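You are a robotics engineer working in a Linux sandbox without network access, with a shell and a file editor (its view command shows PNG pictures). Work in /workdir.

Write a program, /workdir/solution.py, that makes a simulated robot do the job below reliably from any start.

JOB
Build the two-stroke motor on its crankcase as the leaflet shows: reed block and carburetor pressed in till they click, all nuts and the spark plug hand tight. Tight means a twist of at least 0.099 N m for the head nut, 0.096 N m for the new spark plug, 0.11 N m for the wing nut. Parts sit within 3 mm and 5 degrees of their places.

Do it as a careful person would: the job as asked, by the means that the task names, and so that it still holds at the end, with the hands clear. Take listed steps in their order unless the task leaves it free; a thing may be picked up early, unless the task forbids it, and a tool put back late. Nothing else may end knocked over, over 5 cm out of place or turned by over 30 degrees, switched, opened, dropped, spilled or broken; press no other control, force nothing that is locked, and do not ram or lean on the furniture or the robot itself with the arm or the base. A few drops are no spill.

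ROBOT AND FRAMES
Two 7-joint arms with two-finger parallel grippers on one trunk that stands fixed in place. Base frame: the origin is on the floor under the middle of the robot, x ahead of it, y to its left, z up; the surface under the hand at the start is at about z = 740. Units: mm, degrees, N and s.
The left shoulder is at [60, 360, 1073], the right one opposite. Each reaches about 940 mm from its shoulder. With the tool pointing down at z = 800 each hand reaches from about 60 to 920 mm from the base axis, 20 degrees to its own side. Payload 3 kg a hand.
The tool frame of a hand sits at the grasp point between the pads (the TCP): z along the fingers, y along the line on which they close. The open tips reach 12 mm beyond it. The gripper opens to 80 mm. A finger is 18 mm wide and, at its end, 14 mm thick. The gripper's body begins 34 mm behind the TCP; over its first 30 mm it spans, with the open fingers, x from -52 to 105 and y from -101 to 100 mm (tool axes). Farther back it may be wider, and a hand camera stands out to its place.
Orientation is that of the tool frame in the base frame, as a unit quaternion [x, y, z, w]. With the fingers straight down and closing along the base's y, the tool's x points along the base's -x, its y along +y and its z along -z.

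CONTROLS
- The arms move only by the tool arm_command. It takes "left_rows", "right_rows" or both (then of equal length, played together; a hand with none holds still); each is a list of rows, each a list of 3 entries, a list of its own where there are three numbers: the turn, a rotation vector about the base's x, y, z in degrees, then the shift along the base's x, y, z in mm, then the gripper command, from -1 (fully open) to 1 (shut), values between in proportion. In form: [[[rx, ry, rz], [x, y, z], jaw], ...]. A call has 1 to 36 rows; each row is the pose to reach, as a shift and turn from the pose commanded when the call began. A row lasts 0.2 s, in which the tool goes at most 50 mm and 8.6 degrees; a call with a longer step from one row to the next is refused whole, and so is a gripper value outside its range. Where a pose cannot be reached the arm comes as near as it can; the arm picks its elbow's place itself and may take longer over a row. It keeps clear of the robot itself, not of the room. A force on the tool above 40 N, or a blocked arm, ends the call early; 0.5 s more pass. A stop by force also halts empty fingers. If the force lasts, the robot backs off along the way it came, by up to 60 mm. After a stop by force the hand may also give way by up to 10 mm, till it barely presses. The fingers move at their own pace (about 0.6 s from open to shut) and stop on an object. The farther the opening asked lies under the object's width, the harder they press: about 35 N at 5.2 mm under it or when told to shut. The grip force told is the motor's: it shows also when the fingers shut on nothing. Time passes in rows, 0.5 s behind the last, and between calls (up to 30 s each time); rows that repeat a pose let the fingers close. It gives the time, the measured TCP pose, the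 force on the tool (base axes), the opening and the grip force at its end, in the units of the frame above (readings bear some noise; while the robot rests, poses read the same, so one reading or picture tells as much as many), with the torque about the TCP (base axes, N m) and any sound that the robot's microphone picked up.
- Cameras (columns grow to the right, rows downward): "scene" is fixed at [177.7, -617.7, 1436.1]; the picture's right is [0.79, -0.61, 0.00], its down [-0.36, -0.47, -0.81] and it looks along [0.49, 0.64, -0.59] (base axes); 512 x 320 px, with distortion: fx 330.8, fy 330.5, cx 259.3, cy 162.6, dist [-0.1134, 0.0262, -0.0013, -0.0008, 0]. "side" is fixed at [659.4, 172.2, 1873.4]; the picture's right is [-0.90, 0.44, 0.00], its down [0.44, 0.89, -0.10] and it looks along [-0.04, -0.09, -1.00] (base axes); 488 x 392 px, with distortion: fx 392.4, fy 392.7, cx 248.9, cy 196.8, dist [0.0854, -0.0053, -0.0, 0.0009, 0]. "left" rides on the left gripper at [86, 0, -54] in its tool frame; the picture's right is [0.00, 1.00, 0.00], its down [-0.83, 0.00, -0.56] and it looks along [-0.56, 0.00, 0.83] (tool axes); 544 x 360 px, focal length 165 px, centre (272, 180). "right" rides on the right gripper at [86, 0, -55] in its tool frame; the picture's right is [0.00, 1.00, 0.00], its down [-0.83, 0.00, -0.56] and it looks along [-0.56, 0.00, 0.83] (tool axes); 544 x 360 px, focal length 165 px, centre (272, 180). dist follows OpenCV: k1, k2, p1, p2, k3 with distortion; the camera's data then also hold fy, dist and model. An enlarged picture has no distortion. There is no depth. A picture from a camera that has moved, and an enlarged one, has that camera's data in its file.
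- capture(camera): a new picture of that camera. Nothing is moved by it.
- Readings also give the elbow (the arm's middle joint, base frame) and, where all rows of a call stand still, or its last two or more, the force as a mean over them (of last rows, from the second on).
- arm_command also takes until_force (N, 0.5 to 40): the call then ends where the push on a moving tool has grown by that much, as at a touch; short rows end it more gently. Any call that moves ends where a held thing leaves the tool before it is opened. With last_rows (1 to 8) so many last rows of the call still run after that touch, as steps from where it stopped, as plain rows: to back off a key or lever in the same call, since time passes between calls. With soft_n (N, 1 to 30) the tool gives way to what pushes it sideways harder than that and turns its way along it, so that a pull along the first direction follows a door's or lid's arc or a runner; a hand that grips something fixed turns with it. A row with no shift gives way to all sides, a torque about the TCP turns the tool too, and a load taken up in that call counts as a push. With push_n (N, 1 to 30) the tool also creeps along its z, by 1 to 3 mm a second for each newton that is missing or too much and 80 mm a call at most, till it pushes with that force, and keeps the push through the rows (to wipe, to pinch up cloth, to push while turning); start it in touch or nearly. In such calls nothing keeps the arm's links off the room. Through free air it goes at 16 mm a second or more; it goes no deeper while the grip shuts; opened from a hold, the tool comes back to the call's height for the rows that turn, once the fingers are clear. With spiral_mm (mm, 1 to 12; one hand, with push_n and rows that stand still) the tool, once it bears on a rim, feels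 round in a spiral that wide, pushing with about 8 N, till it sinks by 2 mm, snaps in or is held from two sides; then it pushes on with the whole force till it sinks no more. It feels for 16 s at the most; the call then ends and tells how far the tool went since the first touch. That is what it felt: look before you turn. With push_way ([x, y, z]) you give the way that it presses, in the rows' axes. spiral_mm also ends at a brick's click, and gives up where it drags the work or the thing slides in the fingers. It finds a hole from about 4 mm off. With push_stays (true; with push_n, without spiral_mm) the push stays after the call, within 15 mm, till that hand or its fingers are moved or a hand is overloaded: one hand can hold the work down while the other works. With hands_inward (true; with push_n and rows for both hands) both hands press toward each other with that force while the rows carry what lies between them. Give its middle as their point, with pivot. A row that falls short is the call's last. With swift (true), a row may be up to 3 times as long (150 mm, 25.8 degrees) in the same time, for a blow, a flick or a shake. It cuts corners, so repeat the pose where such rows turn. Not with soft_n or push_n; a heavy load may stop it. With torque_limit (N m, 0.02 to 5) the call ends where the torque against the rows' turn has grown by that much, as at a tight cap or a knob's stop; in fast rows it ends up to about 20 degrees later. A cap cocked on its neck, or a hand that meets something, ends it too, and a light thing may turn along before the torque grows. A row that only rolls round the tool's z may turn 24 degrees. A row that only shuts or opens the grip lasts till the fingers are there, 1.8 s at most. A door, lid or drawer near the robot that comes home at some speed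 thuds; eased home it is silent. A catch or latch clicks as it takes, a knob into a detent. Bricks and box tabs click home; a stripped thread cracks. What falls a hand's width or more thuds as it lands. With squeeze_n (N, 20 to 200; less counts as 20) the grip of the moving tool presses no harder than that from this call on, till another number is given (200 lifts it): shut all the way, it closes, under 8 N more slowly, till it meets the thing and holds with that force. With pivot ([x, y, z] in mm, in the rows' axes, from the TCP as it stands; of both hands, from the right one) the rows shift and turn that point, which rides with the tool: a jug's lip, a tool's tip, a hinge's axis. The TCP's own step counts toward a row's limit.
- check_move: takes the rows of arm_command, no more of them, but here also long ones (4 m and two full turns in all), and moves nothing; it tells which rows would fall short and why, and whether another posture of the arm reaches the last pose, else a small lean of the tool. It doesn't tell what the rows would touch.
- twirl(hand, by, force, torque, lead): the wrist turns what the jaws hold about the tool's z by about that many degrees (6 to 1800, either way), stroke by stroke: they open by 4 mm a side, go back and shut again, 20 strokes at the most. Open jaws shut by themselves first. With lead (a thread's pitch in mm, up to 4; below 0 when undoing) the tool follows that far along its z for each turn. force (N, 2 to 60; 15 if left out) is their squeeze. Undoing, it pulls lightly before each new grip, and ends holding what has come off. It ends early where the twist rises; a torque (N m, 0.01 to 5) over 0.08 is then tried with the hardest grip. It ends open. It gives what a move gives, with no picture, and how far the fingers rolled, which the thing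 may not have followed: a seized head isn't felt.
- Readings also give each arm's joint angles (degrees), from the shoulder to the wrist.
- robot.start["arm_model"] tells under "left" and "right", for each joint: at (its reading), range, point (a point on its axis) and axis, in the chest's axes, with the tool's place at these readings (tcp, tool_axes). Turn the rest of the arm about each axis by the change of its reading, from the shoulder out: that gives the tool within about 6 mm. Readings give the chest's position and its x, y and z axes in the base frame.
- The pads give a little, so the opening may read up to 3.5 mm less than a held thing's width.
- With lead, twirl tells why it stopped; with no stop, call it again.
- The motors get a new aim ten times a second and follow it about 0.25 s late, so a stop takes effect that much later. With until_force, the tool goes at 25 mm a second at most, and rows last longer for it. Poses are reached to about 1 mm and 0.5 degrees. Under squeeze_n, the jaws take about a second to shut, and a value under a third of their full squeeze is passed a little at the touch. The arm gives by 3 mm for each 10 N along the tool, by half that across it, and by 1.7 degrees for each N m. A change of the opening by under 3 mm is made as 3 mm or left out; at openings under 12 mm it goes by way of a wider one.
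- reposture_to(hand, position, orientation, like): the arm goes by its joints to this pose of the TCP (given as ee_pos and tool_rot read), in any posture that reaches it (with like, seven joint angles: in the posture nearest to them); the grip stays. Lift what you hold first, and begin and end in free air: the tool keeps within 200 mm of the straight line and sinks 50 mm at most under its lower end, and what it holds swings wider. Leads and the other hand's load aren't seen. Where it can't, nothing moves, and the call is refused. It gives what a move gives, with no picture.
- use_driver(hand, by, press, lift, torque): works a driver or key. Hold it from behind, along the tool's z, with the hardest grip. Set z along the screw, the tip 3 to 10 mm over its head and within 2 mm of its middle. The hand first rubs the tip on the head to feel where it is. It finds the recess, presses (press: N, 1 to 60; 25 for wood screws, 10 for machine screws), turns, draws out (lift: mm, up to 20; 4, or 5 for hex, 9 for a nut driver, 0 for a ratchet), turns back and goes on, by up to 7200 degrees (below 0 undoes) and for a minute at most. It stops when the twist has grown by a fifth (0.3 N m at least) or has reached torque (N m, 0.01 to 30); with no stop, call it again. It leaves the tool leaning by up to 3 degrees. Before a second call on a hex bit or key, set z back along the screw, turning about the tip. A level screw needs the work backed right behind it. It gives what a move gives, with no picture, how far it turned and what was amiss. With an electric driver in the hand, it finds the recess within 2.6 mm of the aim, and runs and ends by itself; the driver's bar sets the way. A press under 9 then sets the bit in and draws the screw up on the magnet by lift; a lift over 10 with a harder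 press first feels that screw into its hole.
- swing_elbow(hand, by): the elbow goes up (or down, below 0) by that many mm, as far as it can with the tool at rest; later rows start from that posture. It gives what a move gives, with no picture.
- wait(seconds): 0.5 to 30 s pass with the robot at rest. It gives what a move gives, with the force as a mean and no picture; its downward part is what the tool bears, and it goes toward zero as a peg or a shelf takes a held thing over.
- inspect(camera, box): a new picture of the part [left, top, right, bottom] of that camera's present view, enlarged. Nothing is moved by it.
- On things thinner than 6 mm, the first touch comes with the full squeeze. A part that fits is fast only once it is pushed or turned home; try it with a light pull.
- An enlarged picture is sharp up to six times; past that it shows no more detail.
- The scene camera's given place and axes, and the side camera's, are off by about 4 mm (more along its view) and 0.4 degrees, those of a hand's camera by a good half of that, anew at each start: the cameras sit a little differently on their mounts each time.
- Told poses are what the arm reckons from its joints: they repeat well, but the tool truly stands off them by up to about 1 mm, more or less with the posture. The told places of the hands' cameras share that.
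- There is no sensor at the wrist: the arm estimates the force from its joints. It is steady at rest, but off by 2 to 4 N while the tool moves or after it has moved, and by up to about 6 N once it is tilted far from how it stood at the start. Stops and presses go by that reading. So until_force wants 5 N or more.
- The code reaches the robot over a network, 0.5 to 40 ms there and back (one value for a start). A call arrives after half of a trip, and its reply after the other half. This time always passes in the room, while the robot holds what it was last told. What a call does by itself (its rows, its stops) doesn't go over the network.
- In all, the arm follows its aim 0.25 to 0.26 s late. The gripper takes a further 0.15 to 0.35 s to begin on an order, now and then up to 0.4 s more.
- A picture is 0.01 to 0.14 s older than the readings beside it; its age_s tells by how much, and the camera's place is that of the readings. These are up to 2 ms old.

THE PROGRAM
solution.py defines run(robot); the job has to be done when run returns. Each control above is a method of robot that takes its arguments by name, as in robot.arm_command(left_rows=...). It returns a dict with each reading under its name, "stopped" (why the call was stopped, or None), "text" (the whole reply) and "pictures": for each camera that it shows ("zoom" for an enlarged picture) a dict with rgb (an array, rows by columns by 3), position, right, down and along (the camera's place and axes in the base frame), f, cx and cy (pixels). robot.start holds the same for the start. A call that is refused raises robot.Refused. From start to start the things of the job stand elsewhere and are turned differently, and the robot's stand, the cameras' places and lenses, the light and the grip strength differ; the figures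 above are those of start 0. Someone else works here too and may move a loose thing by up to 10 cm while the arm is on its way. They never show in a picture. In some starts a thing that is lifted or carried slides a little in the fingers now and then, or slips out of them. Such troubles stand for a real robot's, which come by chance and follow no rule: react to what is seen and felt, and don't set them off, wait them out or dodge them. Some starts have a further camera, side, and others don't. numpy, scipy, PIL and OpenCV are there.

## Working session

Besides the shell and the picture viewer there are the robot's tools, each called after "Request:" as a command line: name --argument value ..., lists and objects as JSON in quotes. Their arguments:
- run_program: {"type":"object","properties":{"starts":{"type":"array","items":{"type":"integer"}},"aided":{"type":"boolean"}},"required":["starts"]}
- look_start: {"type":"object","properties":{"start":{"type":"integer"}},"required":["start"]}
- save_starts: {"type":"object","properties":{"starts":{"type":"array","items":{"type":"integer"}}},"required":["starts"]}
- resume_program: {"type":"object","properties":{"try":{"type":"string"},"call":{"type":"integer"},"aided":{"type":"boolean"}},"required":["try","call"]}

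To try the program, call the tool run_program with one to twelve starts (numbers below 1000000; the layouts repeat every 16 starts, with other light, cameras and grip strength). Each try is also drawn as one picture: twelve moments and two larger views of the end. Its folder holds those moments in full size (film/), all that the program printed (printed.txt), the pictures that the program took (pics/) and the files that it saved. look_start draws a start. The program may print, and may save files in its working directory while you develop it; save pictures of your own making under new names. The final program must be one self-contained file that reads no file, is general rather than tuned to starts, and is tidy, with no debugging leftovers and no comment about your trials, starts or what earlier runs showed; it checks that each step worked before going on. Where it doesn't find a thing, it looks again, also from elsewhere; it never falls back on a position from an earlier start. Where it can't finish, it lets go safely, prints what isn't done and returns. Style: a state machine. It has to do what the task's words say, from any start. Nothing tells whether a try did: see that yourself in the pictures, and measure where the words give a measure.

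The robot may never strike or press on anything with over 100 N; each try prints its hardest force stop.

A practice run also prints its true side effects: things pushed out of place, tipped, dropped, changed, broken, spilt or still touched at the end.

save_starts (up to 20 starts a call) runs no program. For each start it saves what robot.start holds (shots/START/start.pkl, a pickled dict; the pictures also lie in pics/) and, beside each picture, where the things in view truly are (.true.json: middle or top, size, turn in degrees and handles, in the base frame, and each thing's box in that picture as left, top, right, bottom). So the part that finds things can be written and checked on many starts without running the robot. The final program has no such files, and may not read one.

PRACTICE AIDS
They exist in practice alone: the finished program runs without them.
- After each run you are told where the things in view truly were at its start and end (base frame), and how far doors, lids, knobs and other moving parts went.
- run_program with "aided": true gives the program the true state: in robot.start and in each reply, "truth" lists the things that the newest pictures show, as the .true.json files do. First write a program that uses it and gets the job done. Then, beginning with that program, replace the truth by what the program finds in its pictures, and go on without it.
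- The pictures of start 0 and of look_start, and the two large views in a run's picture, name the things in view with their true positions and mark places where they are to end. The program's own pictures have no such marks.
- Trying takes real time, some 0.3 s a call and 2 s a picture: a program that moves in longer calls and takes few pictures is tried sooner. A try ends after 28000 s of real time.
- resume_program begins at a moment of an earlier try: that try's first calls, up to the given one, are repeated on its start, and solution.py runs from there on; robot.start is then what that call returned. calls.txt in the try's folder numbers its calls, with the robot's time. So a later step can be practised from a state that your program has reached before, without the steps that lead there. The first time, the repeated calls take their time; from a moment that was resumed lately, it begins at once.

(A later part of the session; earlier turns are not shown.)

```bash
cd /workdir; cat dev/p1_geo.py dev/p2_view.py
```

```text
import contextlib
import functools
import itertools
import math
import re
from dataclasses import dataclass, field, replace

import cv2
import numpy as np
from scipy.spatial.transform import Rotation

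UP = np.array([0.0, 0.0, 1.0])


# ---------------------------------------------------------------- frames

def frame(shift=(0, 0, 0), yaw=0.0, pitch=0.0, roll=0.0):
    """A 4 x 4 pose from a place and turns (degrees) about z, then the new y, then the new x."""
    pose = np.eye(4)
    pose[:3, :3] = Rotation.from_euler("ZYX", [yaw, pitch, roll], degrees=True).as_matrix()
    pose[:3, 3] = shift
    return pose


def inverse(pose):
    out = np.eye(4)
    out[:3, :3] = pose[:3, :3].T
    out[:3, 3] = -pose[:3, :3].T @ pose[:3, 3]
    return out


def apply(pose, points):
    return np.asarray(points, float) @ pose[:3, :3].T + pose[:3, 3]


def shifted(pose, by):
    out = pose.copy()
    out[:3, 3] += by
    return out


def nudged(pose, step):
    """The pose shifted by step[:3] and turned in place by the rotation vector step[3:] (radians)."""
    out = shifted(pose, step[:3])
    out[:3, :3] = Rotation.from_rotvec(step[3:]).as_matrix() @ pose[:3, :3]
    return out


def turn_between(start, end):
    """The rotation vector (degrees, outer axes) that turns one pose into the other."""
    return Rotation.from_matrix(end[:3, :3] @ start[:3, :3].T).as_rotvec(degrees=True)


def yaw_of(pose):
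    return math.degrees(math.atan2(pose[1, 0], pose[0, 0]))


def tilt_of(pose):
    return math.degrees(math.acos(min(1.0, max(-1.0, pose[2, 2]))))


def wrapped(angle, period=360.0):
    return (angle + period / 2) % period - period / 2


def norm(vector):
    return float(np.linalg.norm(vector))


def unit(vectors):
    return vectors / np.maximum(np.linalg.norm(vectors, axis=-1, keepdims=True), 1e-9)


# ---------------------------------------------------------------- shapes

class Solid:
    """An upright prism whose outline is a rectangle with round corners; a disc is all corner."""

    def __init__(self, half_x, half_y, corner, low, high, at=(0, 0), pose=None):
        self.half = np.array([half_x, half_y, (high - low) / 2], float)
        self.corner = corner
        self.pose = frame((at[0], at[1], (low + high) / 2))
        if pose is not None:
            self.pose = pose @ self.pose

    def placed(self, pose, grown=0.0):
        x, y, z = self.half + grown
        return Solid(x, y, self.corner + grown, -z, z, pose=pose @ self.pose)

    def distance(self, points):
        """Signed distance of points from the surface."""
        local = np.abs(apply(inverse(self.pose), points)) - self.half
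        flat = local[..., :2] + self.corner
        across = np.linalg.norm(np.maximum(flat, 0), axis=-1) + np.minimum(flat.max(-1), 0) - self.corner
        both = np.stack([across, local[..., 2]], -1)
        return np.linalg.norm(np.maximum(both, 0), axis=-1) + np.minimum(both.max(-1), 0)

    def points(self, spacing):
        """Points all over the surface."""
        marks = [np.linspace(-half, half, math.ceil(2 * half / spacing) + 1) for half in self.half]
        faces = [np.meshgrid(*marks[:axis], marks[axis][[0, -1]], *marks[axis + 1:]) for axis in range(3)]
        local = np.vstack([np.stack(face, -1).reshape(-1, 3) for face in faces])
        core = np.clip(local[:, :2], self.corner - self.half[:2], self.half[:2] - self.corner)
        beyond = local[:, :2] - core
        local[:, :2] = core + unit(beyond) * np.minimum(np.linalg.norm(beyond, axis=1, keepdims=True), self.corner)
        return apply(self.pose, local)

    def hides(self, points, eye):
        """Which of the points lie behind this solid as seen from the eye."""
        to_local = inverse(self.pose)
        start = apply(to_local, points)
        way = apply(to_local, eye) - start
        way[np.abs(way) < 1e-9] = 1e-9
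        ends = np.stack([(-self.half - start) / way, (self.half - start) / way])
        enter, leave = np.maximum(ends.min(0).max(1), 0), np.minimum(ends.max(0).min(1), 1)
        hidden = np.zeros(len(start), bool)
        crossing = np.flatnonzero(enter < leave)
        if len(crossing):
            steps = enter[crossing, None] + (leave - enter)[crossing, None] * np.linspace(0.03, 0.97, 9)
            inside = start[crossing, None] + steps[..., None] * way[crossing, None]
            hidden[crossing] = self.distance(apply(self.pose, inside)).min(1) < -0.25
        return hidden


def disc(radius, low, high, at=(0, 0)):
    return Solid(radius, radius, radius, low, high, at)


def edge_rows(points, tangents, radius=0.0):
    """Edge samples as rows: place, tangent, the side it is seen from (zero for all) and a rod's signed radius."""
    count = len(points)
    return np.column_stack([points, unit(tangents), np.zeros((count, 3)), np.full(count, radius)])


def ring(radius, z, at=(0, 0), count=24):
    angles = np.linspace(0, 2 * np.pi, count, endpoint=False)
    cos, sin = np.cos(angles), np.sin(angles)
    return edge_rows(np.column_stack([at[0] + radius * cos, at[1] + radius * sin, np.full(count, z)]),
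                     np.column_stack([-sin, cos, 0 * cos]))


def line(start, end, count, radius=0.0):
    start, end = np.array(start, float), np.array(end, float)
    steps = (np.arange(count)[:, None] + 0.5) / count
    return edge_rows(start + steps * (end - start), np.tile(end - start, (count, 1)), radius)


def rod(radius, low, high, at=(0, 0), count=6):
    return np.vstack([line((*at, low), (*at, high), count, side * radius) for side in (-1, 1)])


def polygon(corners, z, trim, count):
    corners = np.column_stack([corners, np.full(len(corners), z)])
    return np.vstack([line(a + trim * unit(b - a), b - trim * unit(b - a), count)
                      for a, b in zip(corners, np.roll(corners, -1, axis=0))])


def rectangle(half_x, half_y, corner, z, at=(0, 0), count=12):
    return polygon(np.array([(1, 1), (-1, 1), (-1, -1), (1, -1)]) * (half_x, half_y) + at, z, corner, count)


def round_corners(half_x, half_y, corner, z, count=4):
    arcs = moved_edges(ring(corner, z, count=4 * count), frame(yaw=45 / count))
    arcs[:, :2] += np.sign(arcs[:, :2]) * (half_x - corner, half_y - corner)
    return arcs


def hexagon_corners(flats):
    angles = np.radians(30 + 60 * np.arange(6))
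    return np.column_stack([np.cos(angles), np.sin(angles)]) * flats / math.sqrt(3)


def hexagon(flats, z, count=5):
    return polygon(hexagon_corners(flats), z, 0.06 * flats, count)


def near(edges, side=1):
    """Of a level outline, only the half that lies toward the eye."""
    out = edges.copy()
    out[:, 6:9] = side * np.cross(edges[:, 3:6], UP)
    return out


def far(edges):
    return near(edges, -1)


def moved_edges(edges, pose):
    turn = pose[:3, :3].T
    return np.column_stack([apply(pose, edges[:, :3]), edges[:, 3:6] @ turn, edges[:, 6:9] @ turn, edges[:, 9]])


# ---------------------------------------------------------------- pictures

class View:
    """A hand camera's picture, its corrected pose and the edge fields that shapes are matched against."""

    def __init__(self, picture, correction, offset=0.0):
        axes = np.column_stack([picture["right"], picture["down"], picture["along"]])
        self.told = np.eye(4)
        self.told[:3, :3] = Rotation.from_matrix(axes).as_matrix()
        self.told[:3, 3] = np.asarray(picture["position"]) - offset
        self.pose = self.told @ correction
        self.focal = float(picture["f"])
        self.centre = np.array([picture["cx"], picture["cy"]], float) - 0.5
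        self.rgb = np.asarray(picture["rgb"], np.float32)[..., :3]
        self.size = np.array(self.rgb.shape[1::-1])
        self.blockers = []
        mix = np.array([[0.3, 0.5, 0.2], [1.2, -1.2, 0.0], [0.6, 0.6, -1.2]], np.float32)
        self.tones = cv2.GaussianBlur(np.log(self.rgb + 25) @ mix.T, (0, 0), 0.8)
        self.tones[..., 1:] = cv2.GaussianBlur(self.tones[..., 1:], (0, 0), 0.8)
        self.grain = float(np.median(np.linalg.norm(self.tones[:, 2:] - self.tones[:, :-2], axis=-1))) / 2 + 0.001
        self.fields = {}

    @property
    def eye(self):
        return self.pose[:3, 3]

    def project(self, points):
        local = apply(inverse(self.pose), points)
        return self.centre + self.focal * local[..., :2] / np.maximum(local[..., 2:], 1.0)

    def frames(self, points, border=4):
        pixels = self.project(points)
        return np.all((pixels > border) & (pixels < self.size - 1 - border), axis=-1)

    def unhidden(self, points, solids=()):
        seen = np.ones(len(points), bool)
        for solid in itertools.chain(solids, self.blockers):
            if seen.any():
                seen[seen] = ~solid.hides(points[seen], self.eye)
        return seen

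    def facing(self, edges):
        return edges[np.sum(edges[:, 6:9] * (self.eye - edges[:, :3]), axis=1) >= 0]

    def seen(self, shape, pose, framed=True):
        """The shape's edge samples that this view can show, and their share of those that face it."""
        edges = self.facing(moved_edges(shape.edges, pose))
        points = self.outline(edges)[0]
        keep = self.frames(points) if framed else np.ones(len(points), bool)
        keep[keep] = self.unhidden(points[keep], shape.placed(pose))
        return edges[keep], keep.mean()

    def outline(self, edges):
        """Where edge samples lie as seen from here: places, pixels and the edges' normals in the picture."""
        points, tangents, radius = edges[:, :3], edges[:, 3:6], edges[:, 9:]
        side = np.cross(tangents, points - self.eye)
        share = np.minimum(np.abs(radius) / np.maximum(np.linalg.norm(side, axis=1, keepdims=True), 1e-6), 0.9)
        toward = unit(np.cross(tangents, side))
        points = points + radius * np.sqrt(1 - share ** 2) * unit(side) + np.abs(radius) * share * toward
        pixels = self.project(points)
        along = unit(self.project(points + 0.1 * tangents) - pixels)
        return points, pixels, np.column_stack([-along[:, 1], along[:, 0]])

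    def field(self, blur):
        """Per pixel, how clearly an edge runs there and which way, as a complex number of the doubled angle."""
        if blur not in self.fields:
            self.fields[blur] = edge_field(self.tones, blur)
        return self.fields[blur]

    def colour(self, points):
        return sample(self.rgb, self.project(points)[None])[0]

    def nearest_edges(self, pixels, normals, reach):
        """For each sample the offset along its normal to the likeliest edge, and that edge's weight."""
        steps = np.arange(-2 * reach - 1.5, 2 * reach + 1.6, 0.5)
        along = np.column_stack([normals[:, 1], -normals[:, 0]])
        spots = pixels[:, None] + steps[None, :, None] * normals[:, None]
        profile = sum(sample(self.tones, spots + side * along[:, None]) for side in (-2, -1, 0, 1, 2)) / 5
        slope = np.linalg.norm(profile[:, 2:] - profile[:, :-2], axis=-1)
        before, middle, after = slope[:, :-2], slope[:, 1:-1], slope[:, 2:]
        peaks = np.where((middle >= before) & (middle > after), middle, 0)
        best = np.argmax(np.sqrt(peaks) * np.exp(-0.5 * (steps[2:-2] / reach) ** 2), axis=1)
        a, b, c, peak = (values[np.arange(len(best)), best] for values in (before, middle, after, peaks))
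        offset = steps[2:-2][best] + 0.25 * np.clip((a - c) / np.minimum(a - 2 * b + c, -1e-9), -2, 2)
        return offset, peak ** 2 / (peak ** 2 + (2.5 * self.grain + 0.004) ** 2)


def sample(image, pixels):
    pixels = np.clip(pixels, -1e4, 1e4).astype(np.float32)
    return cv2.remap(image, pixels[..., 0], pixels[..., 1], cv2.INTER_LINEAR, borderMode=cv2.BORDER_REPLICATE)


def edge_field(tones, blur):
    smooth = cv2.GaussianBlur(tones, (0, 0), 0.6 * blur)
    dx = cv2.Sobel(smooth, cv2.CV_32F, 1, 0, scale=0.125)
    dy = cv2.Sobel(smooth, cv2.CV_32F, 0, 1, scale=0.125)
    parts = np.stack([(dx * dx - dy * dy).sum(-1), (2 * dx * dy).sum(-1), (dx * dx + dy * dy).sum(-1)], -1)
    parts = cv2.GaussianBlur(parts, (0, 0), 0.6 * blur)
    floor = 6 * float(np.percentile(parts[..., 2], 35)) + (0.012 / blur) ** 2
    around = cv2.GaussianBlur(parts[..., 2], (0, 0), 2.5 * blur)
    return parts[..., :2] / (parts[..., 2:] + 0.35 * around[..., None] + floor)


def doubled(normals):
    return np.stack([normals[..., 0] ** 2 - normals[..., 1] ** 2, 2 * normals[..., 0] * normals[..., 1]], -1)


# ---------------------------------------------------------------- matching shapes to pictures

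def match(view, shape, pose, shifts, blur):
    """How well the picture bears out the shape's edges at the pose moved by each of the shifts (up to 1)."""
    edges, share = view.seen(shape, pose, framed=False)
    scores = np.zeros(len(shifts))
    if len(edges) < 8:
        return scores
    points, _, normals = view.outline(edges)
    local = apply(inverse(view.pose), points).astype(np.float32)
    moves = (shifts @ view.pose[:3, :3]).astype(np.float32)
    wanted, field = doubled(normals).astype(np.float32), view.field(blur)

    def total(chosen, samples):
        x, y, z = (moves[chosen, None, axis] + local[None, samples, axis] for axis in range(3))
        scale = np.float32(view.focal) / np.maximum(z, 1)
        found = cv2.remap(field, x * scale + np.float32(view.centre[0]), y * scale + np.float32(view.centre[1]),
                          cv2.INTER_LINEAR)
        return found.reshape(len(found), -1) @ wanted[samples].ravel()

    chosen = np.arange(len(shifts))
    if len(shifts) > 400:
        chosen = np.argsort(-total(chosen, slice(0, None, max(1, len(edges) // 22))))[:200]
    scores[chosen] = total(chosen, slice(None)) / len(edges)
    return scores * min(1.0, share / shape.usual_share)


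def blur_for(view, place, step):
    pixels = step * view.focal / max(apply(inverse(view.pose), place)[2], 30.0)
    return min((1.2, 1.7, 2.4, 3.4, 4.8, 6.8), key=lambda blur: abs(math.log(blur / (0.7 * pixels))))


def grid(step, *spans):
    """Shifts at a spacing of `step` within the spans (low, high) along x, y and z."""
    marks = [np.arange(math.ceil(low / step), math.floor(high / step) + 1) * step for low, high in spans]
    return np.stack(np.meshgrid(*marks), -1).reshape(-1, 3).astype(float)


def square(step, half):
    return grid(step, (-half, half), (-half, half), (0, 0))


def turned(pose, yaw):
    return nudged(pose, np.array([0, 0, 0, 0, 0, math.radians(yaw)]))


def yaw_steps(shape, step, span=360.0):
    count = math.ceil(min(span, shape.period) / math.degrees(1.3 * step / shape.radius))
    return (np.arange(count) - count // 2) * min(span, shape.period) / count if shape.period else [0.0]


def peaks(view, shape, pose, half, step, span=360.0, count=1, ground=None):
    """The best matching poses within a square about the pose, level or raised by the ground, as (score, pose)."""
    shifts, yaws = square(step, half), yaw_steps(shape, step, span)
    if ground:
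        shifts[:, 2] = ground.rise(pose[:3, 3] + shifts)
    blur = blur_for(view, pose[:3, 3], step)
    scores = np.array([match(view, shape, turned(pose, yaw), shifts, blur) for yaw in yaws])
    best, found = scores.max(0), []
    for _ in range(count):
        index = int(np.argmax(best))
        found.append((best[index], shifted(turned(pose, yaws[np.argmax(scores[:, index])]), shifts[index])))
        best = np.where(np.linalg.norm(shifts - shifts[index], axis=1) < max(0.5 * shape.radius, 6), -1, best)
    return found


def edge_equations(view, shape, pose, reach):
    """Linear equations that tie small changes of the shape's pose and of the camera's to the edges found."""
    edges, _ = view.seen(shape, pose)
    if len(edges) < 6:
        return np.zeros((0, 12)), np.zeros(0), np.zeros(0)
    points, pixels, normals = view.outline(edges)
    offsets, weights = view.nearest_edges(pixels, normals, reach)
    local = apply(inverse(view.pose), points)
    by_local = np.column_stack([normals, -np.sum(normals * local[:, :2], axis=1) / local[:, 2]])
    by_local *= view.focal / local[:, 2:]
    by_outer = by_local @ view.pose[:3, :3].T
    rows = np.hstack([by_outer, np.cross(points - pose[:3, 3], by_outer), -by_local, -np.cross(local, by_local)])
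    return rows, offsets, weights


def solve_robustly(rows, offsets, weights, stiffness, slack, scale):
    """Least squares that plays stray edges down, with springs that pull the unknowns toward `slack`."""
    step = np.zeros(len(slack))
    for _ in range(6):
        trust = weights / (1 + ((offsets - rows @ step) / scale) ** 2)
        weighted = rows.T * trust
        step = np.linalg.solve(weighted @ rows + np.diag(stiffness), weighted @ offsets + stiffness * slack)
    return step


def springs(spread):
    return 1 / np.r_[spread[:3], np.radians(spread[3:])] ** 2


def pose_error(pose, goal):
    return np.r_[goal[:3, 3] - pose[:3, 3], np.radians(turn_between(pose, goal))]


def fit(views, shape, pose, spread, reaches=(5, 4, 3, 2, 1.5), expected=None, axes=np.eye(4)):
    """The pose at which the shape's edges lie on the pictures'; spread tells how far each of the six
    coordinates (mm, degrees, along the given axes) may stray from the expected pose."""
    expected = pose if expected is None else expected
    basis = np.kron(np.eye(2), axes[:3, :3])
    for reach in reaches:
        rows, offsets, weights = map(np.concatenate, zip(*(edge_equations(view, shape, pose, reach) for view in views)))
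        slack = pose_error(pose, expected) @ basis
        step = solve_robustly(rows[:, :6] @ basis, offsets, weights, springs(spread), slack, max(reach / 2.5, 0.6))
        pose = nudged(pose, basis @ step)
    return pose


def clarity(view, shape, pose, evenly=False):
    """How well one view bears out a fitted pose, up to 1; None where it shows too little of the shape.
    Evenly, the edges across the main direction count as much as those along it."""
    edges, share = view.seen(shape, pose)
    if share < 0.6 * shape.usual_share or len(edges) < 12:
        return None
    _, pixels, normals = view.outline(edges)
    ways = doubled(normals)
    fits = np.sum(sample(view.field(1.2), pixels[None])[0] * ways, axis=1)
    along = ways @ ways.mean(0) > 0
    weights = np.where(along, np.sum(~along) + 1, np.sum(along)) if evenly else None
    return float(np.average(fits, weights=weights))


def track(view, shape, poses, shifts, step, spread, axes):
    """The shape's pose near the first of the poses, searched for at each of them moved by each of the shifts
    (along the axes), and how clearly the view shows it there."""
    shape, shifts = shape.as_shown(view, poses[0]), shifts @ axes[:3, :3].T
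    blur = blur_for(view, poses[0][:3, 3], step)
    scores = np.array([match(view, shape, pose, shifts, blur) - 0.003 * norm(turn_between(poses[0], pose)) for pose in poses])
    scores -= 0.004 * np.linalg.norm(shifts, axis=1)
    starts = [shifted(poses[index], shifts[np.argmax(scores[index])]) for index in np.argsort(-scores.max(1))[:3]]
    found = [fit([view], shape, pose, spread, (2.5 * blur, 1.5 * blur, 4, 3, 2), poses[0], axes) for pose in starts + poses[:1]]
    return max(((pose, clarity(view, shape, pose) or 0.0) for pose in found),
               key=lambda seen: seen[1] - 0.006 * norm((seen[0] - poses[0])[:3, 3]))


def calibrate(views, shape, pose):
    """The camera's offset on its mount and the shape's pose that make views from all round agree."""
    correction, strays = np.eye(4), np.zeros((len(views), 3))
    stiffness = np.r_[springs(np.array([50, 50, 50, 0.05, 0.05, 20])), 4 * springs(np.array([2.5] * 3 + [0.25] * 3)),
                      np.full(strays.size, 4 / 0.15 ** 2)]
    for reach in (10, 8, 6, 4, 3, 2, 1.5, 1.5):
        blocks = []
        for index, view in enumerate(views):
            rows, offsets, weights = edge_equations(view, shape, pose, reach)
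            own = np.zeros((len(rows), strays.size))
            own[:, 3 * index:3 * index + 3] = -rows[:, :3]
            blocks.append((np.hstack([rows, own]), offsets, weights))
        slack = np.r_[np.zeros(3), np.cross(pose[:3, 2], UP), pose_error(correction, np.eye(4)), -strays.ravel()]
        step = solve_robustly(*map(np.concatenate, zip(*blocks)), stiffness, slack, max(reach / 2.5, 0.6))
        pose, correction = nudged(pose, step[:6]), correction @ nudged(np.eye(4), step[6:12])
        strays += step[12:].reshape(-1, 3)
        for view, stray in zip(views, strays):
            view.pose = shifted(view.told @ correction, stray)
    return correction, pose
```

```bash
cd /workdir; cat dev/p3_shapes.py dev/p3b_parts.py
```

```text
# ---------------------------------------------------------------- the things on the bench

class Shape:
    """A thing's edges and solids about its own origin, which lies on its axis in the face it sits on."""

    def __init__(self, edges, solids, period, step, usual_share=0.7):
        self.edges, self.solids = np.vstack(edges), solids
        self.period, self.step, self.usual_share = period, step, usual_share
        self.radius = float(np.linalg.norm(self.edges[:, :2], axis=1).max())

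    def as_shown(self, view, pose):
        """This shape, taken to show no more of itself than it does at this pose."""
        return Shape([self.edges], self.solids, self.period, self.step, max(0.05, view.seen(self, pose)[1]))

    def placed(self, pose, grown=0.0):
        return [solid.placed(pose, grown) for solid in self.solids]

    def hull(self):
        return np.vstack([solid.points(12) for solid in self.solids])


STUDS = [(x, y) for x in (-27.0, 27.0) for y in (-20.0, 20.0)]
BOLTS = [(x, y) for x in (-63.0, 143.0) for y in (-50.0, 50.0)]
STUD_TOP = 92.0
BENCH_HEIGHT = 740.0
DECK_HEIGHT = 80.0
PORT = (102.0, 0.0)
RACK_HEIGHT = 26.0


def through_hole(radius, height, at=(0, 0), count=14):
    return np.vstack([near(ring(radius, height, at, count)), far(ring(radius, 0, at, count))])


def wing_edges():
    angles = np.radians(np.linspace(-30, 130, 6))
    cos, sin, flat = np.cos(angles), np.sin(angles), np.zeros(6)
    rim = edge_rows(np.column_stack([6.73 * cos, flat, 4.89 * sin]), np.column_stack([-6.73 * sin, flat, 4.89 * cos]))
    return np.vstack([moved_edges(rim, frame(yaw=yaw) @ frame((10.4, face, 11.75), pitch=-63))
                      for yaw in (0, 180) for face in (-1.12, 1.12)])


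def upright_corners(flats, low, high, count=4):
    return np.vstack([line((*corner, low), (*corner, high), count) for corner in hexagon_corners(flats)])


def leaflet_shape():
    lean = frame((0, 0, 4), roll=-30)
    corners = apply(lean, [(-210, 0, 0), (210, 0, 0), (210, 0, 300), (-210, 0, 300)])
    return Shape([line(a, b, count) for a, b, count in zip(corners, np.roll(corners, -1, 0), (40, 20, 10, 20))],
                 [Solid(211, 4, 0, -3, 300, (0, 4), lean)], 360, 5.0, 0.5)


CRANKCASE = Shape(
    [rectangle(88, 33, 14, 0, (42, 0), 16), rectangle(14.3, 11.3, 1, 0, PORT, 7), rectangle(115, 62, 3, -76, (40, 0), 16),
     far(ring(15.5, 33.3)), *(rod(2.68, 4, 76, stud, 9) for stud in STUDS), *(rod(2.95, 80, 90, stud, 4) for stud in STUDS),
     *(far(ring(2.1, STUD_TOP, stud, 8)) for stud in STUDS)],
    [Solid(88, 33, 13, -76, 0, (42, 0)), Solid(115, 62, 0, -80, -74, (40, 0)), disc(17.7, 0, 31),
     Solid(32, 12, 0, -70, -8, (0, 45)), Solid(32, 15, 0, -70, -8, (0, -48)),
     *(disc(2.65, 0, STUD_TOP, stud) for stud in STUDS), *(disc(6.5, -74, -68, bolt) for bolt in BOLTS)], 360, 4.0, 0.6)
LEAFLET = leaflet_shape()
BOARD = Shape(
    [far(rectangle(120, 70, 3, 9.5, count=16)), near(rectangle(120, 70, 3, 0, count=16)),
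     *(line((-104, y, 18), (104, y, 18), 12) for y in (-47.6, -40.4))],
    [Solid(120, 70, 0, 0, 10), Solid(105, 3.7, 0, 10, 18, (0, -44)), *(Solid(30, 21, 0, 10, 20, (x, 28.5)) for x in (-60, 60))],
    360, 4.0)
RACK = Shape(
    [rectangle(105, 30, 3, 25.5, count=14), near(rectangle(105, 30, 3, 0, count=14))],
    [Solid(105, 30, 0, 0, RACK_HEIGHT)], 180, 4.0)
GASKET = Shape(
    [far(rectangle(39, 29, 7, 1.5)), near(rectangle(39, 29, 7, 0)), through_hole(18.1, 1.5, count=36),
     *(through_hole(3.33, 1.5, stud, 12) for stud in STUDS)],
    [Solid(39, 29, 6, 0.7, 0.8)], 180, 2.5)
CYLINDER = Shape(
    [rectangle(39, 29, 7, 52), ring(18, 52, count=30), *(ring(3.1, 52, stud, 10) for stud in STUDS),
     near(rectangle(39, 28.7, 7, 0, count=8)), line((-52, -20, 32), (-52, 20, 32), 8), line((-55, -20, 32), (-55, 20, 32), 8)],
    [Solid(39, 29, 6, 0, 52), Solid(8, 20, 0, 8, 32, (-47, 0))], 360, 2.5)
EXHAUST = Shape(
    [*(line((x, -20, 32), (x, 20, 32), 10) for x in (-52, -55)), *(line((-40, y, 29), (-51, y, 29), 8) for y in (-13, 13)),
     *(line((-53.5, y, 9), (-53.5, y, 31), 6) for y in (-20, 20))],
    CYLINDER.solids[:1], 360, 2.0, 1.0)
HEAD = Shape(
    [*(ring(3.15, 24, stud, 12) for stud in STUDS), *(far(ring(7.5, 24, stud, 18)) for stud in STUDS),
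     ring(5.1, 27, count=16), far(ring(10.3, 26)), near(rectangle(39, 29, 7, 0, count=8))],
    [Solid(39, 29, 6, 0, 24), disc(10, 24, 27)], 180, 1.6)
WASHER = Shape(
    [far(ring(7.12, 3.72)), near(ring(7.12, 0.25)), near(ring(3.96, 4, count=16)), far(ring(3.2, 3.26, count=16))],
    [disc(7.0, 0, 3.7)], 0, 1.1)
NUT = Shape(
    [hexagon(13, 12), ring(3.2, 12, count=18), near(hexagon(13, 0, 2)), upright_corners(13, 1, 11, 2)],
    [disc(6.9, 0, 12)], 60, 1.1)
PLUG = Shape(
    [hexagon(16, 22.3, 4), near(hexagon(14.5, 23.1, 3)), near(hexagon(16, 13, 3)), rod(7.75, 1, 11, count=4),
     near(ring(7.7, 0, count=18)), near(ring(5.5, 23.1, count=14)), rod(5.45, 24, 34, count=4), rod(5.1, 37, 45, count=3),
     near(ring(5.25, 45, count=14)), near(ring(4, 48.1, count=12)), rod(2.9, 49, 54.5, count=3), ring(2.95, 55.2, count=14),
     ring(2.16, 56, count=12)],
    [disc(5, -10, 0), disc(7.7, 0, 13), disc(8.1, 13, 22.3), disc(5.2, 22.3, 45), disc(2.8, 45, 55.2)], 60, 1.5)
FLANGE = Shape(
    [side(outline(20.9, 17.9, 5.4, z, count=count)) for side, z in ((far, 8.2), (near, 0.7))
     for outline, count in ((rectangle, 8), (round_corners, 5))],
    [Solid(14, 11, 0, -20, 0), Solid(20.7, 17.7, 5.4, 0, 8.2), disc(14.8, 9, 19.5)], 180, 1.8)
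REED = Shape(
    [FLANGE.edges, ring(14.8, 21, count=30), ring(11.5, 21), far(ring(10.2, 19.5)), near(ring(15.5, 16.3)), near(ring(15.5, 11))],
    FLANGE.solids, 180, 1.8)
CARBURETOR = Shape(
    [rod(2.27, 46, 70, count=6), rod(2.4, 74, 83, count=3), ring(14, 42, count=28), ring(10, 42), ring(4.8, 42, count=12),
     rod(14, 2, 40), near(ring(14, 0)), ring(14.8, 29.7, (26, 0), 28), near(ring(14.8, 22.8, (26, 0))),
     near(ring(13.7, 6.9, (26, 0)))],
    [disc(10, -10, 0), disc(14, 0, 42), disc(2.3, 42, 85), disc(14.8, 22.8, 29.7, (26, 0)), disc(13.7, 6, 23, (26, 0)),
     Solid(5, 2.5, 0, 23.5, 28.5, (45, 0)), Solid(3.5, 5, 0, 12, 35, (-17.5, 0))], 360, 2.0)
DISH = Shape(
    [far(ring(28, 10.7, count=48)), near(ring(27.9, 0, count=48)), near(ring(25, 10.7, count=24))],
    [disc(27.9, 0, 10.7)], 0, 2.0)
FILTER = Shape(
    [far(ring(23.5, 27.3, count=44)), ring(12.9, 27.3, count=28), near(ring(23.45, 0.3, count=44))],
    [disc(23.4, 0, 27.3)], 0, 2.0)
COVER = Shape(
    [far(ring(27.9, 8.8, count=48)), near(ring(27.9, 0, count=48)), near(ring(3.5, 9.7, count=14)), far(ring(2.9, 9.1, count=14))],
    [disc(27.9, 0, 9.2)], 0, 2.0)
WING_NUT = Shape(
    [far(ring(6.0, 8.9, count=30)), near(ring(5.8, 9, count=24)), near(ring(6.1, 0, count=14)),
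     near(ring(3.4, 9, count=28)), far(ring(2.9, 8.5, count=28)), wing_edges()],
    [disc(5.7, 0, 8.2), *(Solid(4.5, 1.1, 0, 7, 15.5, (side * 10, 0)) for side in (-1, 1))], 180, 1.1, 0.6)

# The edges that parts show when they lie on their sides.
NUT_SIDE = [hexagon(13, 0, 4), hexagon(13, 12, 4), ring(3.2, 0, count=12), ring(3.2, 12, count=12), upright_corners(13, 1, 11, 7)]
PLUG_SIDE = [
    *(rod(radius, low, high, count=count) for radius, low, high, count in
      ((5, -9.5, -0.5, 6), (7.75, 1, 12, 8), (8.5, 14, 22, 2), (5.45, 24, 35, 8), (5.2, 37, 45, 2), (2.9, 49, 55, 5))),
    *(near(ring(radius, z, count=count)) for radius, z, count in
      ((5, -10, 12), (7.7, 0, 16), (7.8, 13, 12), (5.5, 23.1, 12), (3.3, 48.3, 8), (2.9, 55.5, 8)))]
REED_SIDE = [REED.edges, *(line((x, 10, -1), (x, 2, -19), 8) for x in (-14, 14)), line((-13, 1.5, -20), (13, 1.5, -20), 8)]
CARBURETOR_SIDE = [
    rod(14, 1, 41, count=14), rod(2.3, 44, 83, count=14), rod(10, -9, -1, count=4), rod(13.7, 8, 22, (26, 0)),
    rod(14.8, 23.5, 29, (26, 0), 3), near(ring(10, -10, count=16)), near(ring(14, 0)), near(ring(14, 42)),
    *(near(ring(radius, z, (26, 0))) for radius, z in ((14.8, 29.7), (14.8, 22.8), (13.7, 6.9)))]


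# ---------------------------------------------------------------- the parts and the leaflet's steps

@dataclass(frozen=True)
class Grip:
    """How the fingers may take a part: across what width, with their ends how high over the part's origin, from which
    sides, leaning how far about the closing line (pitch) and across it (rock), and where along the part's x.
    A makeshift grip only serves to bring the part to a better place."""
    width: float
    tips: tuple
    angles: tuple
    pitch: int = 0
    rock: int = 0
    places: tuple = (0,)
    room: float = 8.0
    squeeze: float = 200.0
    give: float = 4.0
    held_shape: Shape = None
    makeshift: bool = False

    @property
    def open_gap(self):
        return self.width + 2 * self.room


@dataclass(frozen=True)
class Tint:
    """Limits of a top face's colour: log of red over green, and of green over blue."""
    radius: float
    height: float
    red: tuple = (-0.25, 0.28)
    yellow: tuple = (-0.25, 0.28)


@dataclass(frozen=True, eq=False)
class Kind:
    """A kind of part. It is laid out `rest` above the bench, meets its guide `entry` above its seat and may be let go
    between the two heights of `release` above it. A part that has fallen over is a kind of its own, with its origin
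    on the ground; `righting` is where that origin goes when the part is stood up."""
    name: str
    shape: Shape
    rest: float
    tint: Tint
    grips: tuple
    entry: float
    release: tuple
    finish: str = "drop"
    clear: float = 0.5
    stands: bool = True
    upright: "Kind" = None
    righting: np.ndarray = field(default_factory=frame)

    @property
    def part(self):
        return self.upright or self

    @property
    def foot(self):
        return 0.0 if self.upright else min(0.0, self.shape.hull[:, 2].min())

    def fallen(self, attitude, edges, grip, lean=0.0):
        """This part lying in that attitude, in which it shows these edges. It may be stood up with some lean."""
        shape = Shape([moved_edges(np.vstack(edges), attitude)], self.shape.placed(attitude), 360, self.shape.step, 0.5)
        return replace(self, shape=shape, tint=None, grips=(grip,), clear=0.45, upright=self,
                       righting=frame(pitch=lean) @ inverse(attitude))


@dataclass(eq=False)
class Thing:
    kind: Kind
    pose: np.ndarray

    @property
    def solids(self):
        return self.kind.shape.placed(self.pose)


BY_SIDES, BY_ENDS = (0, 180), (90, 270)
BY_FLATS = tuple(range(30, 390, 60))
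ALL_ROUND = tuple(range(0, 360, 15))
ON_GROUND = 0.7
GASKET_GRIPS = (Grip(58, (-7.5, ON_GROUND), BY_SIDES, pitch=25, places=(0, -10, 10), squeeze=20),)

BASE_GASKET = Kind("base gasket", GASKET, 20, Tint(23, 1.5, (-1.5, -0.15), (-0.2, 0.8)), GASKET_GRIPS, STUD_TOP, (8, 66))
BARREL = Kind("cylinder", CYLINDER, 0, Tint(23, 52),
              (Grip(58, (29, 35, 41), BY_SIDES, pitch=30, rock=8, places=(0, -10, 10)),
               Grip(23.4, (33, 39), BY_ENDS, pitch=25, places=(27.3,), room=3)), 90.5, (0, 24))
HEAD_GASKET = Kind("head gasket", GASKET, 20, Tint(23, 1.5, (0.1, 1.0), (0.1, 1.0)), GASKET_GRIPS, 38.5, (9, 18))
CYLINDER_HEAD = Kind("cylinder head", HEAD, 0, Tint(7.5, 27),
                     (Grip(58, (4, 9, 13), BY_SIDES, pitch=30, rock=8),), 37, (0, 6), clear=0.45)
HEAD_WASHER = Kind("washer", WASHER, 18, Tint(5.3, 4, (-0.2, 0.6), (0.25, 1.4)),
                   (Grip(14.2, (-6.3, ON_GROUND), ALL_ROUND, room=6),
                    Grip(14.2, (ON_GROUND,), ALL_ROUND, pitch=45, room=4, makeshift=True)), 13, (7.3, 9.5))
HEAD_NUT = Kind("head nut", NUT, 0, Tint(5, 12),
                (Grip(13, (2,), BY_FLATS, room=6), Grip(13, (2,), BY_FLATS, pitch=45, room=4, makeshift=True)), 9, (0, 0), "screw")
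SPARK_PLUG = Kind("spark plug", PLUG, RACK_HEIGHT, Tint(1, 55),
                  (Grip(10.9, (26.5,), ALL_ROUND, pitch=50),), 10, (0, 0), "screw", 0.45, stands=False)
REED_BLOCK = Kind("reed block", REED, RACK_HEIGHT, Tint(12.8, 21),
                  (Grip(30.8, (10.5,), ALL_ROUND, pitch=50, room=6, squeeze=20, give=16, held_shape=FLANGE),),
                  20, (0, 0), "press", stands=False)
CARB = Kind("carburetor", CARBURETOR, RACK_HEIGHT, Tint(12, 42),
            (Grip(4.6, (44,), ALL_ROUND, pitch=50),), 10, (0, 0), "press", 0.45)
FILTER_DISH = Kind("filter dish", DISH, 0, Tint(19, 3), (Grip(56, (2,), ALL_ROUND, pitch=30),), 43, (0, 0))
PLEATED_FILTER = Kind("pleated filter", FILTER, 0, Tint(18, 27.3, (0.3, 1.5), (0.2, 1.2)),
                      (Grip(47, (12,), ALL_ROUND, pitch=25, squeeze=20),), 40, (0, 0))
FILTER_COVER = Kind("filter cover", COVER, 0, Tint(18, 9.7, (0.3, 1.8), (-0.3, 0.3)),
                    (Grip(56, (2,), ALL_ROUND, pitch=25),), 12, (0, 0))
WING = Kind("wing nut", WING_NUT, 0, Tint(4.7, 9),
            (Grip(31, (5,), BY_ENDS, room=6), Grip(31, (2,), BY_ENDS, pitch=45, room=4, makeshift=True)), 9, (7, 7), "spin", 0.38)

FALLEN = [
    HEAD_NUT.fallen(frame((-6, 0, 6.5), pitch=90), NUT_SIDE,
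                    Grip(15, (1.5,), BY_SIDES, pitch=50, places=(5, 2), room=5, makeshift=True), lean=15),
    SPARK_PLUG.fallen(frame((-20, 0, 8), pitch=90), PLUG_SIDE, Grip(18, (1.5,), BY_SIDES, pitch=50, room=6)),
    REED_BLOCK.fallen(frame((0, 0, 15), pitch=55) @ frame(yaw=90), REED_SIDE,
                      Grip(30.8, (14.8,), BY_SIDES, pitch=50, places=(20.6,), room=6, squeeze=20, give=16)),
    *(CARB.fallen(frame((-30, 0, 14.8), pitch=90) @ frame(yaw=side), CARBURETOR_SIDE,
                  Grip(4.6, (5,), BY_SIDES, pitch=55, places=(30,), room=6)) for side in (-90, 90)),
]

CROSSWISE = [STUDS[index] for index in (3, 0, 1, 2)]

# Each step: the part, and its seat in the crankcase's frame.
STEPS = [
    (BASE_GASKET, (0, 0, 0)),
    (BARREL, (0, 0, 1.5)),
    (HEAD_GASKET, (0, 0, 53.5)),
    (CYLINDER_HEAD, (0, 0, 55)),
    *((HEAD_WASHER, (*stud, 79)) for stud in CROSSWISE),
    *((HEAD_NUT, (*stud, 83)) for stud in CROSSWISE),
    (SPARK_PLUG, (0, 0, 83)),
    (REED_BLOCK, (*PORT, 0)),
    (CARB, (*PORT, 21)),
    (FILTER_DISH, (*PORT, 63)),
    (PLEATED_FILTER, (*PORT, 66)),
    (FILTER_COVER, (*PORT, 88)),
    (WING, (*PORT, 97)),
]
```

```bash
cd /workdir; cat dev/p4_hand.py dev/p5_plan.py
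```

```text
# ---------------------------------------------------------------- the arms

FULL_GAP = 80.0
TIP = 12.0
WRIST_BACK, WRIST_ASIDE = 207.0, 88.0
UPPER_ARM, FOREARM, FOREARM_KINK = 326.6, 392.8, math.radians(12.1)
ROW_SHIFT, ROW_TURN, ROWS_PER_CALL = 45.0, 8.0, 36
MAX_ZOOM = 6.0

GRIPPER_BODY = [Solid(20, 102, 8, -95, -34), Solid(16, 16, 0, -83, -44, (-36, 0)), Solid(14, 14, 0, -78, -48, (93, 0)),
                Solid(30, 8, 0, -80, -52, (50, 0)), disc(46, -250, -90)]
FOREARM_BODY = [disc(54, -52, 130).placed(frame(roll=-90)), Solid(42, 42, 30, -230, 0, (0, 82))]


def finger_solids(gap):
    return [solid for side in (-1, 1) for solid in (Solid(9, 7, 0, -8, TIP, (0, side * (gap / 2 + 7))),
                                                    Solid(10.5, 13, 0, -34, -8, (0, side * (gap / 2 + 13))))]


def between(start, end, share):
    return nudged(start, share * pose_error(start, end))


class Hand:
    """One arm with its gripper and camera."""

    def __init__(self, robot, side, sounds):
        self.robot, self.side, self.sign, self.sounds = robot, side, 1 if side == "left" else -1, sounds
        self.reading = robot.start
        model = robot.start["arm_model"][side]
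        chest = np.array(robot.start["chest axes"], float)
        self.shoulder = np.array(robot.start["chest position"], float) + np.array(model["point"][0]) @ chest
        self.roll_range = model["range"][-1]
        self.correction, self.offset = np.eye(4), np.zeros(3)
        self.first_view = View(robot.start["pictures"][side], self.correction)
        self.mount = inverse(self.pose) @ self.first_view.told
        self.asked_gap, self.aim, self.calibrated = FULL_GAP, self.pose, False
        self.rest = self.leaning(self.shoulder + (330, -self.sign * 30, 40), 0, 0)

    @property
    def pose(self):
        pose = frame(self.reading[self.side + "_ee_pos"])
        pose[:3, :3] = Rotation.from_quat(self.reading[self.side + "_tool_rot"]).as_matrix()
        return pose

    @property
    def gap(self):
        return float(self.reading[self.side + "_finger_gap"])

    # What the arm can reach

    def inward(self, place, axis):
        """The direction across the tool's axis in which the wrist joint lies."""
        way = self.shoulder - place
        return unit(way - (way @ axis) * axis)

    def wrist(self, pose):
        return pose[:3, 3] - WRIST_BACK * pose[:3, 2] + WRIST_ASIDE * self.inward(pose[:3, 3], pose[:3, 2])

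    def spare_reach(self, pose):
        return UPPER_ARM + FOREARM - norm(self.wrist(pose) - self.shoulder)

    def within_reach(self, pose, spare):
        """The pose, drawn in toward the shoulder where it is too far."""
        while self.spare_reach(pose) < spare and norm((pose[:3, 3] - self.shoulder)[:2]) > 300:
            pose = shifted(pose, 3 * self.inward(pose[:3, 3], UP))
        return pose

    def forearm(self, pose):
        """The forearm's frame at the wrist with the elbow up (z along it, y toward its side cover), and the wrist's bend."""
        out = frame(self.wrist(pose))
        way, axis = out[:3, 3] - self.shoulder, pose[:3, 2]
        dip = math.acos(min(1.0, (FOREARM ** 2 + way @ way - UPPER_ARM ** 2) / (2 * FOREARM * norm(way)))) + FOREARM_KINK
        across = unit(np.cross(UP, way))
        along = math.cos(dip) * unit(way) + math.sin(dip) * np.cross(across, unit(way))
        hinge = np.cross(along, axis)
        cover = -self.sign * unit(hinge)
        out[:3, :3] = np.column_stack([np.cross(cover, along), cover, along])
        return out, math.degrees(math.atan2(hinge @ across, along @ axis))

    def roll(self, pose):
        """The angle that the last joint takes at this pose."""
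        inward = self.inward(pose[:3, 3], pose[:3, 2])
        angle = self.sign * math.degrees(math.atan2(inward @ pose[:3, 1], inward @ pose[:3, 0]))
        middle = sum(self.roll_range) / 2
        return middle + wrapped(angle - middle)

    def spare_roll(self, pose):
        roll = self.roll(pose)
        return min(roll - self.roll_range[0], self.roll_range[1] - roll)

    def posed(self, place, axis, roll):
        axis = unit(np.asarray(axis, float))
        inward, pose = self.inward(place, axis), frame(place)
        pose[:3, :3] = np.column_stack([inward, np.cross(axis, inward), axis])
        return pose @ frame(yaw=-self.sign * roll)

    def leaning(self, place, lean, roll):
        """The tool at this place with its fingers leaning away from the shoulder by so many degrees."""
        place = np.asarray(place, float)
        return self.posed(place, -UP - math.tan(math.radians(lean)) * self.inward(place, UP), roll)

    def route(self, start, end, count):
        """Poses from start to end along which the last joint stays within its range."""
        shares = np.arange(1, count + 1) / count
        first, last = self.roll(start), self.roll(end)
        if abs(last - first) < 45:
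            return [between(start, end, share) for share in shares]
        blends = [(1 - share) * start + share * end for share in shares]
        return [self.posed(blend[:3, 3], blend[:3, 2], first + share * (last - first)) for blend, share in zip(blends, shares)]

    # Moving

    def call(self, control, **arguments):
        reply = getattr(self.robot, control)(**arguments)
        self.sounds += re.findall("snap|pop", "".join(re.findall("heard:.*", reply["text"])))
        return reply

    def send(self, control, **arguments):
        try:
            self.reading = self.call(control, **arguments)
        except self.robot.Refused as refusal:
            return f"the robot refused: {refusal}"
        self.aim = self.pose
        return self.reading["stopped"]

    def command(self, steps, **options):
        """Plays steps, each a shift and a turn from the present aim; tells why the call stopped, if it did."""
        jaw = float(np.clip(1 - 2 * self.asked_gap / FULL_GAP, -1, 1))
        rows = [[np.degrees(step[3:]).tolist(), step[:3].tolist(), jaw] for step in steps]
        aim = nudged(self.aim, steps[-1])
        stop = self.send("arm_command", **{self.side + "_rows": rows}, **options)
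        if not stop and norm((aim - self.pose)[:3, 3]) < 2.5 and norm(turn_between(aim, self.pose)) < 1.5:
            self.aim = between(aim, self.pose, 0.25)
        return stop or ("the arm fell short" if norm((aim - self.pose)[:3, 3]) > 12 or norm(turn_between(aim, self.pose)) > 6 else None)

    def move(self, *goals, pace=ROW_SHIFT, **options):
        """Goes through the poses at so many mm a row; tells why it stopped short, if it did."""
        poses, start = [], self.aim
        for goal in goals:
            turn = max(norm(turn_between(start, goal)), abs(self.roll(goal) - self.roll(start)))
            count = max(1, math.ceil(norm(goal[:3, 3] - start[:3, 3]) / pace), math.ceil(turn / ROW_TURN))
            while True:
                leg = self.route(start, goal, count)
                if all(norm(turn_between(a, b)) <= ROW_TURN for a, b in zip([start] + leg, leg)):
                    break
                count += 1
            poses, start = poses + leg, goal
        while poses:
            steps = [pose_error(self.aim, pose) for pose in poses[:ROWS_PER_CALL]]
            steps = list(itertools.takewhile(lambda step: norm(step[3:]) < 3.0, steps))
            stop = self.command(steps, **options)
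            if stop:
                return stop
            poses = poses[len(steps):]
        return None

    def settle(self, goal, within):
        """Goes to the goal until it is hit closely: the joints move in small steps, so each go lands elsewhere."""
        for go in range(16):
            self.move(turned(goal, 0.7 * (-1) ** go))
            if go * within > 0.5 and norm((self.pose - goal)[:2, 3]) < within + 0.015 * go:
                return

    def twirl(self, by, force=15, **options):
        return self.send("twirl", hand=self.side, by=by, force=force, **options)

    def push_down(self, force):
        """Presses straight down until the force is reached. The aim leans inward, as the arm gives outward under load."""
        way = 0.08 * self.inward(self.pose[:3, 3], UP) - UP
        return self.move(shifted(self.aim, (8 + 0.6 * force) * way), pace=0.75, until_force=force)

    def set_gap(self, gap, **options):
        self.asked_gap = gap
        return self.command([np.zeros(6)], **options)

    # Looking

    def settle_mount(self, poses, views):
        """Parts the camera's told place into its mount on the tool and an offset that is the same at all poses."""
        rows = np.vstack([np.hstack([pose[:3, :3], np.eye(3)[:, :2]]) for pose in poses])
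        apart = np.concatenate([(view.told - pose)[:3, 3] for pose, view in zip(poses, views)])
        self.mount[:3, 3], self.offset[:2] = np.split(np.linalg.lstsq(rows, apart, rcond=None)[0], [3])
        turns = Rotation.from_matrix([pose[:3, :3].T @ view.told[:3, :3] for pose, view in zip(poses, views)])
        self.mount[:3, :3] = turns.mean().as_matrix()
        for view in views:
            view.told = view.pose = shifted(view.told, -self.offset)
        self.calibrated = True

    def look(self, points, zoom=None):
        """An enlarged picture of the points. At a given zoom it is pieced together from as many as that takes."""
        base = self.first_view
        local = apply(inverse(self.pose @ self.mount @ self.correction), points)
        pixels = np.clip(base.centre + 0.5 + base.focal * local[:, :2] / np.maximum(local[:, 2:], 20), 0, base.size)
        low, high = pixels.min(0), pixels.max(0)
        zoom = zoom or float(np.clip(np.min(base.size / np.maximum(high - low, 1)), 1.1, MAX_ZOOM))
        tile = base.size / zoom
        counts = np.clip(np.ceil((high - low) / tile - 0.15), 1, int(zoom)).astype(int)
        corner = np.clip((low + high - counts * tile) / 2, 0, base.size - counts * tile)
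        boxes = [[corner + tile * (column, row) for column in range(counts[0])] for row in range(counts[1])]
        tiles = [[self.call("inspect", camera=self.side, box=np.r_[box, box + tile].tolist())["pictures"]["zoom"]
                  for box in row] for row in boxes]
        view = View({**tiles[0][0], "rgb": np.vstack([np.hstack([one["rgb"] for one in row]) for row in tiles])},
                    self.correction, self.offset)
        view.tool = view.told @ inverse(self.mount)
        view.blockers = [solid.placed(view.tool) for solid in finger_solids(self.gap) + GRIPPER_BODY[:1]]
        return view


# ---------------------------------------------------------------- planning grasps and ways

MARGINS = (2, 4, 7, 12)
LEAST_REACH, LEAST_ROLL, LEAST_BEND = 7.0, 12.0, 3.0


class Terrain:
    """The heights of all that stands on the bench, on a 1 mm grid, widened by each of the margins."""
    CORNER, SIZE = np.array([380, -850]), np.array([800, 1600])

    def __init__(self, solids, bench):
        points = np.vstack([solid.points(1.5) for solid in solids])
        heights = np.full(self.SIZE, bench, np.float32)
        np.maximum.at(heights, self.cells(points), points[:, 2].astype(np.float32))
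        self.bench, self.maps = bench, []
        for more in np.diff((0, *MARGINS)):
            heights = cv2.dilate(heights, cv2.getStructuringElement(cv2.MORPH_ELLIPSE, (2 * more + 1, 2 * more + 1)))
            self.maps.append(heights)

    def cells(self, points):
        return tuple(np.clip(np.rint(points[:, :2] - self.CORNER).astype(int), 0, self.SIZE - 1).T)

    def rise(self, points):
        """How high the terrain is above the bench at these points."""
        return self.maps[0][self.cells(points)] - self.bench

    def headroom(self, points):
        """For each margin, how far the points are at least above the terrain."""
        cells = self.cells(points)
        return np.array([np.min(points[:, 2] - heights[cells]) for heights in self.maps])


BODY_POINTS = np.vstack([solid.points(3 if index < 4 else 12) for index, solid in enumerate(GRIPPER_BODY)])
BODY_POINTS = BODY_POINTS[(BODY_POINTS[:, 2] > -90) | (np.hypot(*BODY_POINTS[:, :2].T) < 47)]
FOREARM_POINTS = np.vstack([solid.points(15) for solid in FOREARM_BODY])


@functools.lru_cache(maxsize=None)
def finger_points(gap):
    return np.vstack([solid.points(3) for solid in finger_solids(gap)])


def headroom(hand, pose, gap, terrain):
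    """For each margin, how far the hand could sink from this pose before it comes that near to anything."""
    arm = terrain.headroom(apply(hand.forearm(pose)[0], FOREARM_POINTS))[-1] - 2 * np.array(MARGINS)
    body = terrain.headroom(apply(pose, BODY_POINTS)) - MARGINS
    return np.min([arm, body, terrain.headroom(apply(pose, finger_points(gap))) - 1.0], axis=0)


def strain(hand, pose, gap, terrain, give=0.0):
    """How awkward a pose is, infinite where it can't be taken, and how far it has to be raised (`give` at most)."""
    reach, roll = hand.spare_reach(pose), hand.spare_roll(pose)
    if reach < LEAST_REACH or roll < LEAST_ROLL or hand.forearm(pose)[1] < LEAST_BEND:
        return math.inf, 0.0
    room = headroom(hand, pose, gap, terrain)
    if room[0] + give < 0:
        return math.inf, 0.0
    raised = max(0.0, -room[1] if room[1] + give >= 0 else -room[0])
    tightness = np.dot(room + raised < 0, (0, 18, 6, 3))
    return tightness + 0.3 * raised + max(0, 25 - reach) + 0.3 * max(0, 50 - roll) + 0.02 * abs(hand.roll(pose)), raised


def hold_for(tip, place, angle, pitch):
    """The tool's pose in the frame of the part that it holds."""
    lean = math.radians(pitch)
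    return frame((place, 0, tip + TIP * math.cos(lean) + 9 * abs(math.sin(lean))), angle, 180 + pitch)


@functools.lru_cache(maxsize=None)
def holds_of(kind):
    """All holds in which the gripper's body keeps clear of the part, as (grip, tip, place, angle, pitch)."""
    holds = [(grip, *hold) for grip in kind.grips
             for hold in itertools.product(grip.tips, grip.places, grip.angles, range(-grip.pitch, grip.pitch + 1, 5))]
    return [hold for hold in holds
            if all(solid.distance(apply(hold_for(*hold[1:]), BODY_POINTS[::3])).min() > 3 for solid in kind.shape.solids)]


def can_take(hand, thing, terrain):
    return any(strain(hand, thing.pose @ hold_for(*hold), grip.open_gap, terrain)[0] < math.inf
               for grip, *hold in sorted(holds_of(thing.kind), key=lambda hold: abs(hold[-1])) if not grip.makeshift)


@dataclass
class Plan:
    """One hand's way to take a thing to its seat, or to a spot on the way, where it is turned by `yaw`,
    is of the kind `becomes` and is let go `release` above."""
    cost: float
    hand: Hand
    thing: Thing
    grip: Grip
    hold: np.ndarray
    rock: float
    grounded: bool
    yaw: float
    becomes: Kind
    release: float
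    spot: np.ndarray = None

    @property
    def grasp(self):
        return self.thing.pose @ self.hold @ frame(roll=self.rock)

    @property
    def righting(self):
        return righting(self.thing.kind, self.becomes)

    def resembles(self, other):
        return (self.hand is other.hand and norm((self.grasp - other.grasp)[:3, 3]) < 15
                and norm(turn_between(self.grasp, other.grasp)) < 30)

    def put_back(self):
        self.spot, self.yaw, self.becomes = self.thing.pose, 0, self.thing.kind


def righting(kind, becomes):
    return frame() if becomes is kind else kind.righting


def plans_for(hand, thing, terrain, becomes, goal, yaws, release, makeshift):
    """All ways in which the hand can take the thing to the goal, at one of the yaws, and let it go between the
    heights of `release`."""
    low, high = release
    upright = righting(thing.kind, becomes)

    @functools.lru_cache(maxsize=None)
    def setting_down(gap, tip, place, angle, pitch, yaw):
        pose = goal @ frame(yaw=yaw) @ upright @ hold_for(tip, place, angle, pitch)
        return strain(hand, shifted(pose, low * UP), gap, terrain, high - low)

    for grip, tip, place, angle, pitch in holds_of(thing.kind):
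        if grip.makeshift and not makeshift:
            continue
        hold = hold_for(tip, place, angle, pitch)
        awkward = max(0.8 * pitch, -2 * pitch) + 0.8 * abs(place - grip.places[0]) + 1.5 * (tip - grip.tips[0]) + 40 * grip.makeshift
        cost, rock = min((strain(hand, thing.pose @ hold @ frame(roll=rock), grip.open_gap, terrain)[0] + 4 * abs(rock), rock)
                         for rock in np.unique(np.linspace(-grip.rock, grip.rock, 7)))
        for yaw in yaws if cost < math.inf else ():
            turns = (angle, pitch, yaw) if place or thing.kind.upright else ((angle + yaw) % 360, pitch, 0)
            more, raised = setting_down(grip.open_gap, tip, place, *turns)
            if more < math.inf:
                yield Plan(awkward + cost + more, hand, thing, grip, hold, rock, tip == ON_GROUND, yaw, becomes, low + raised)
```

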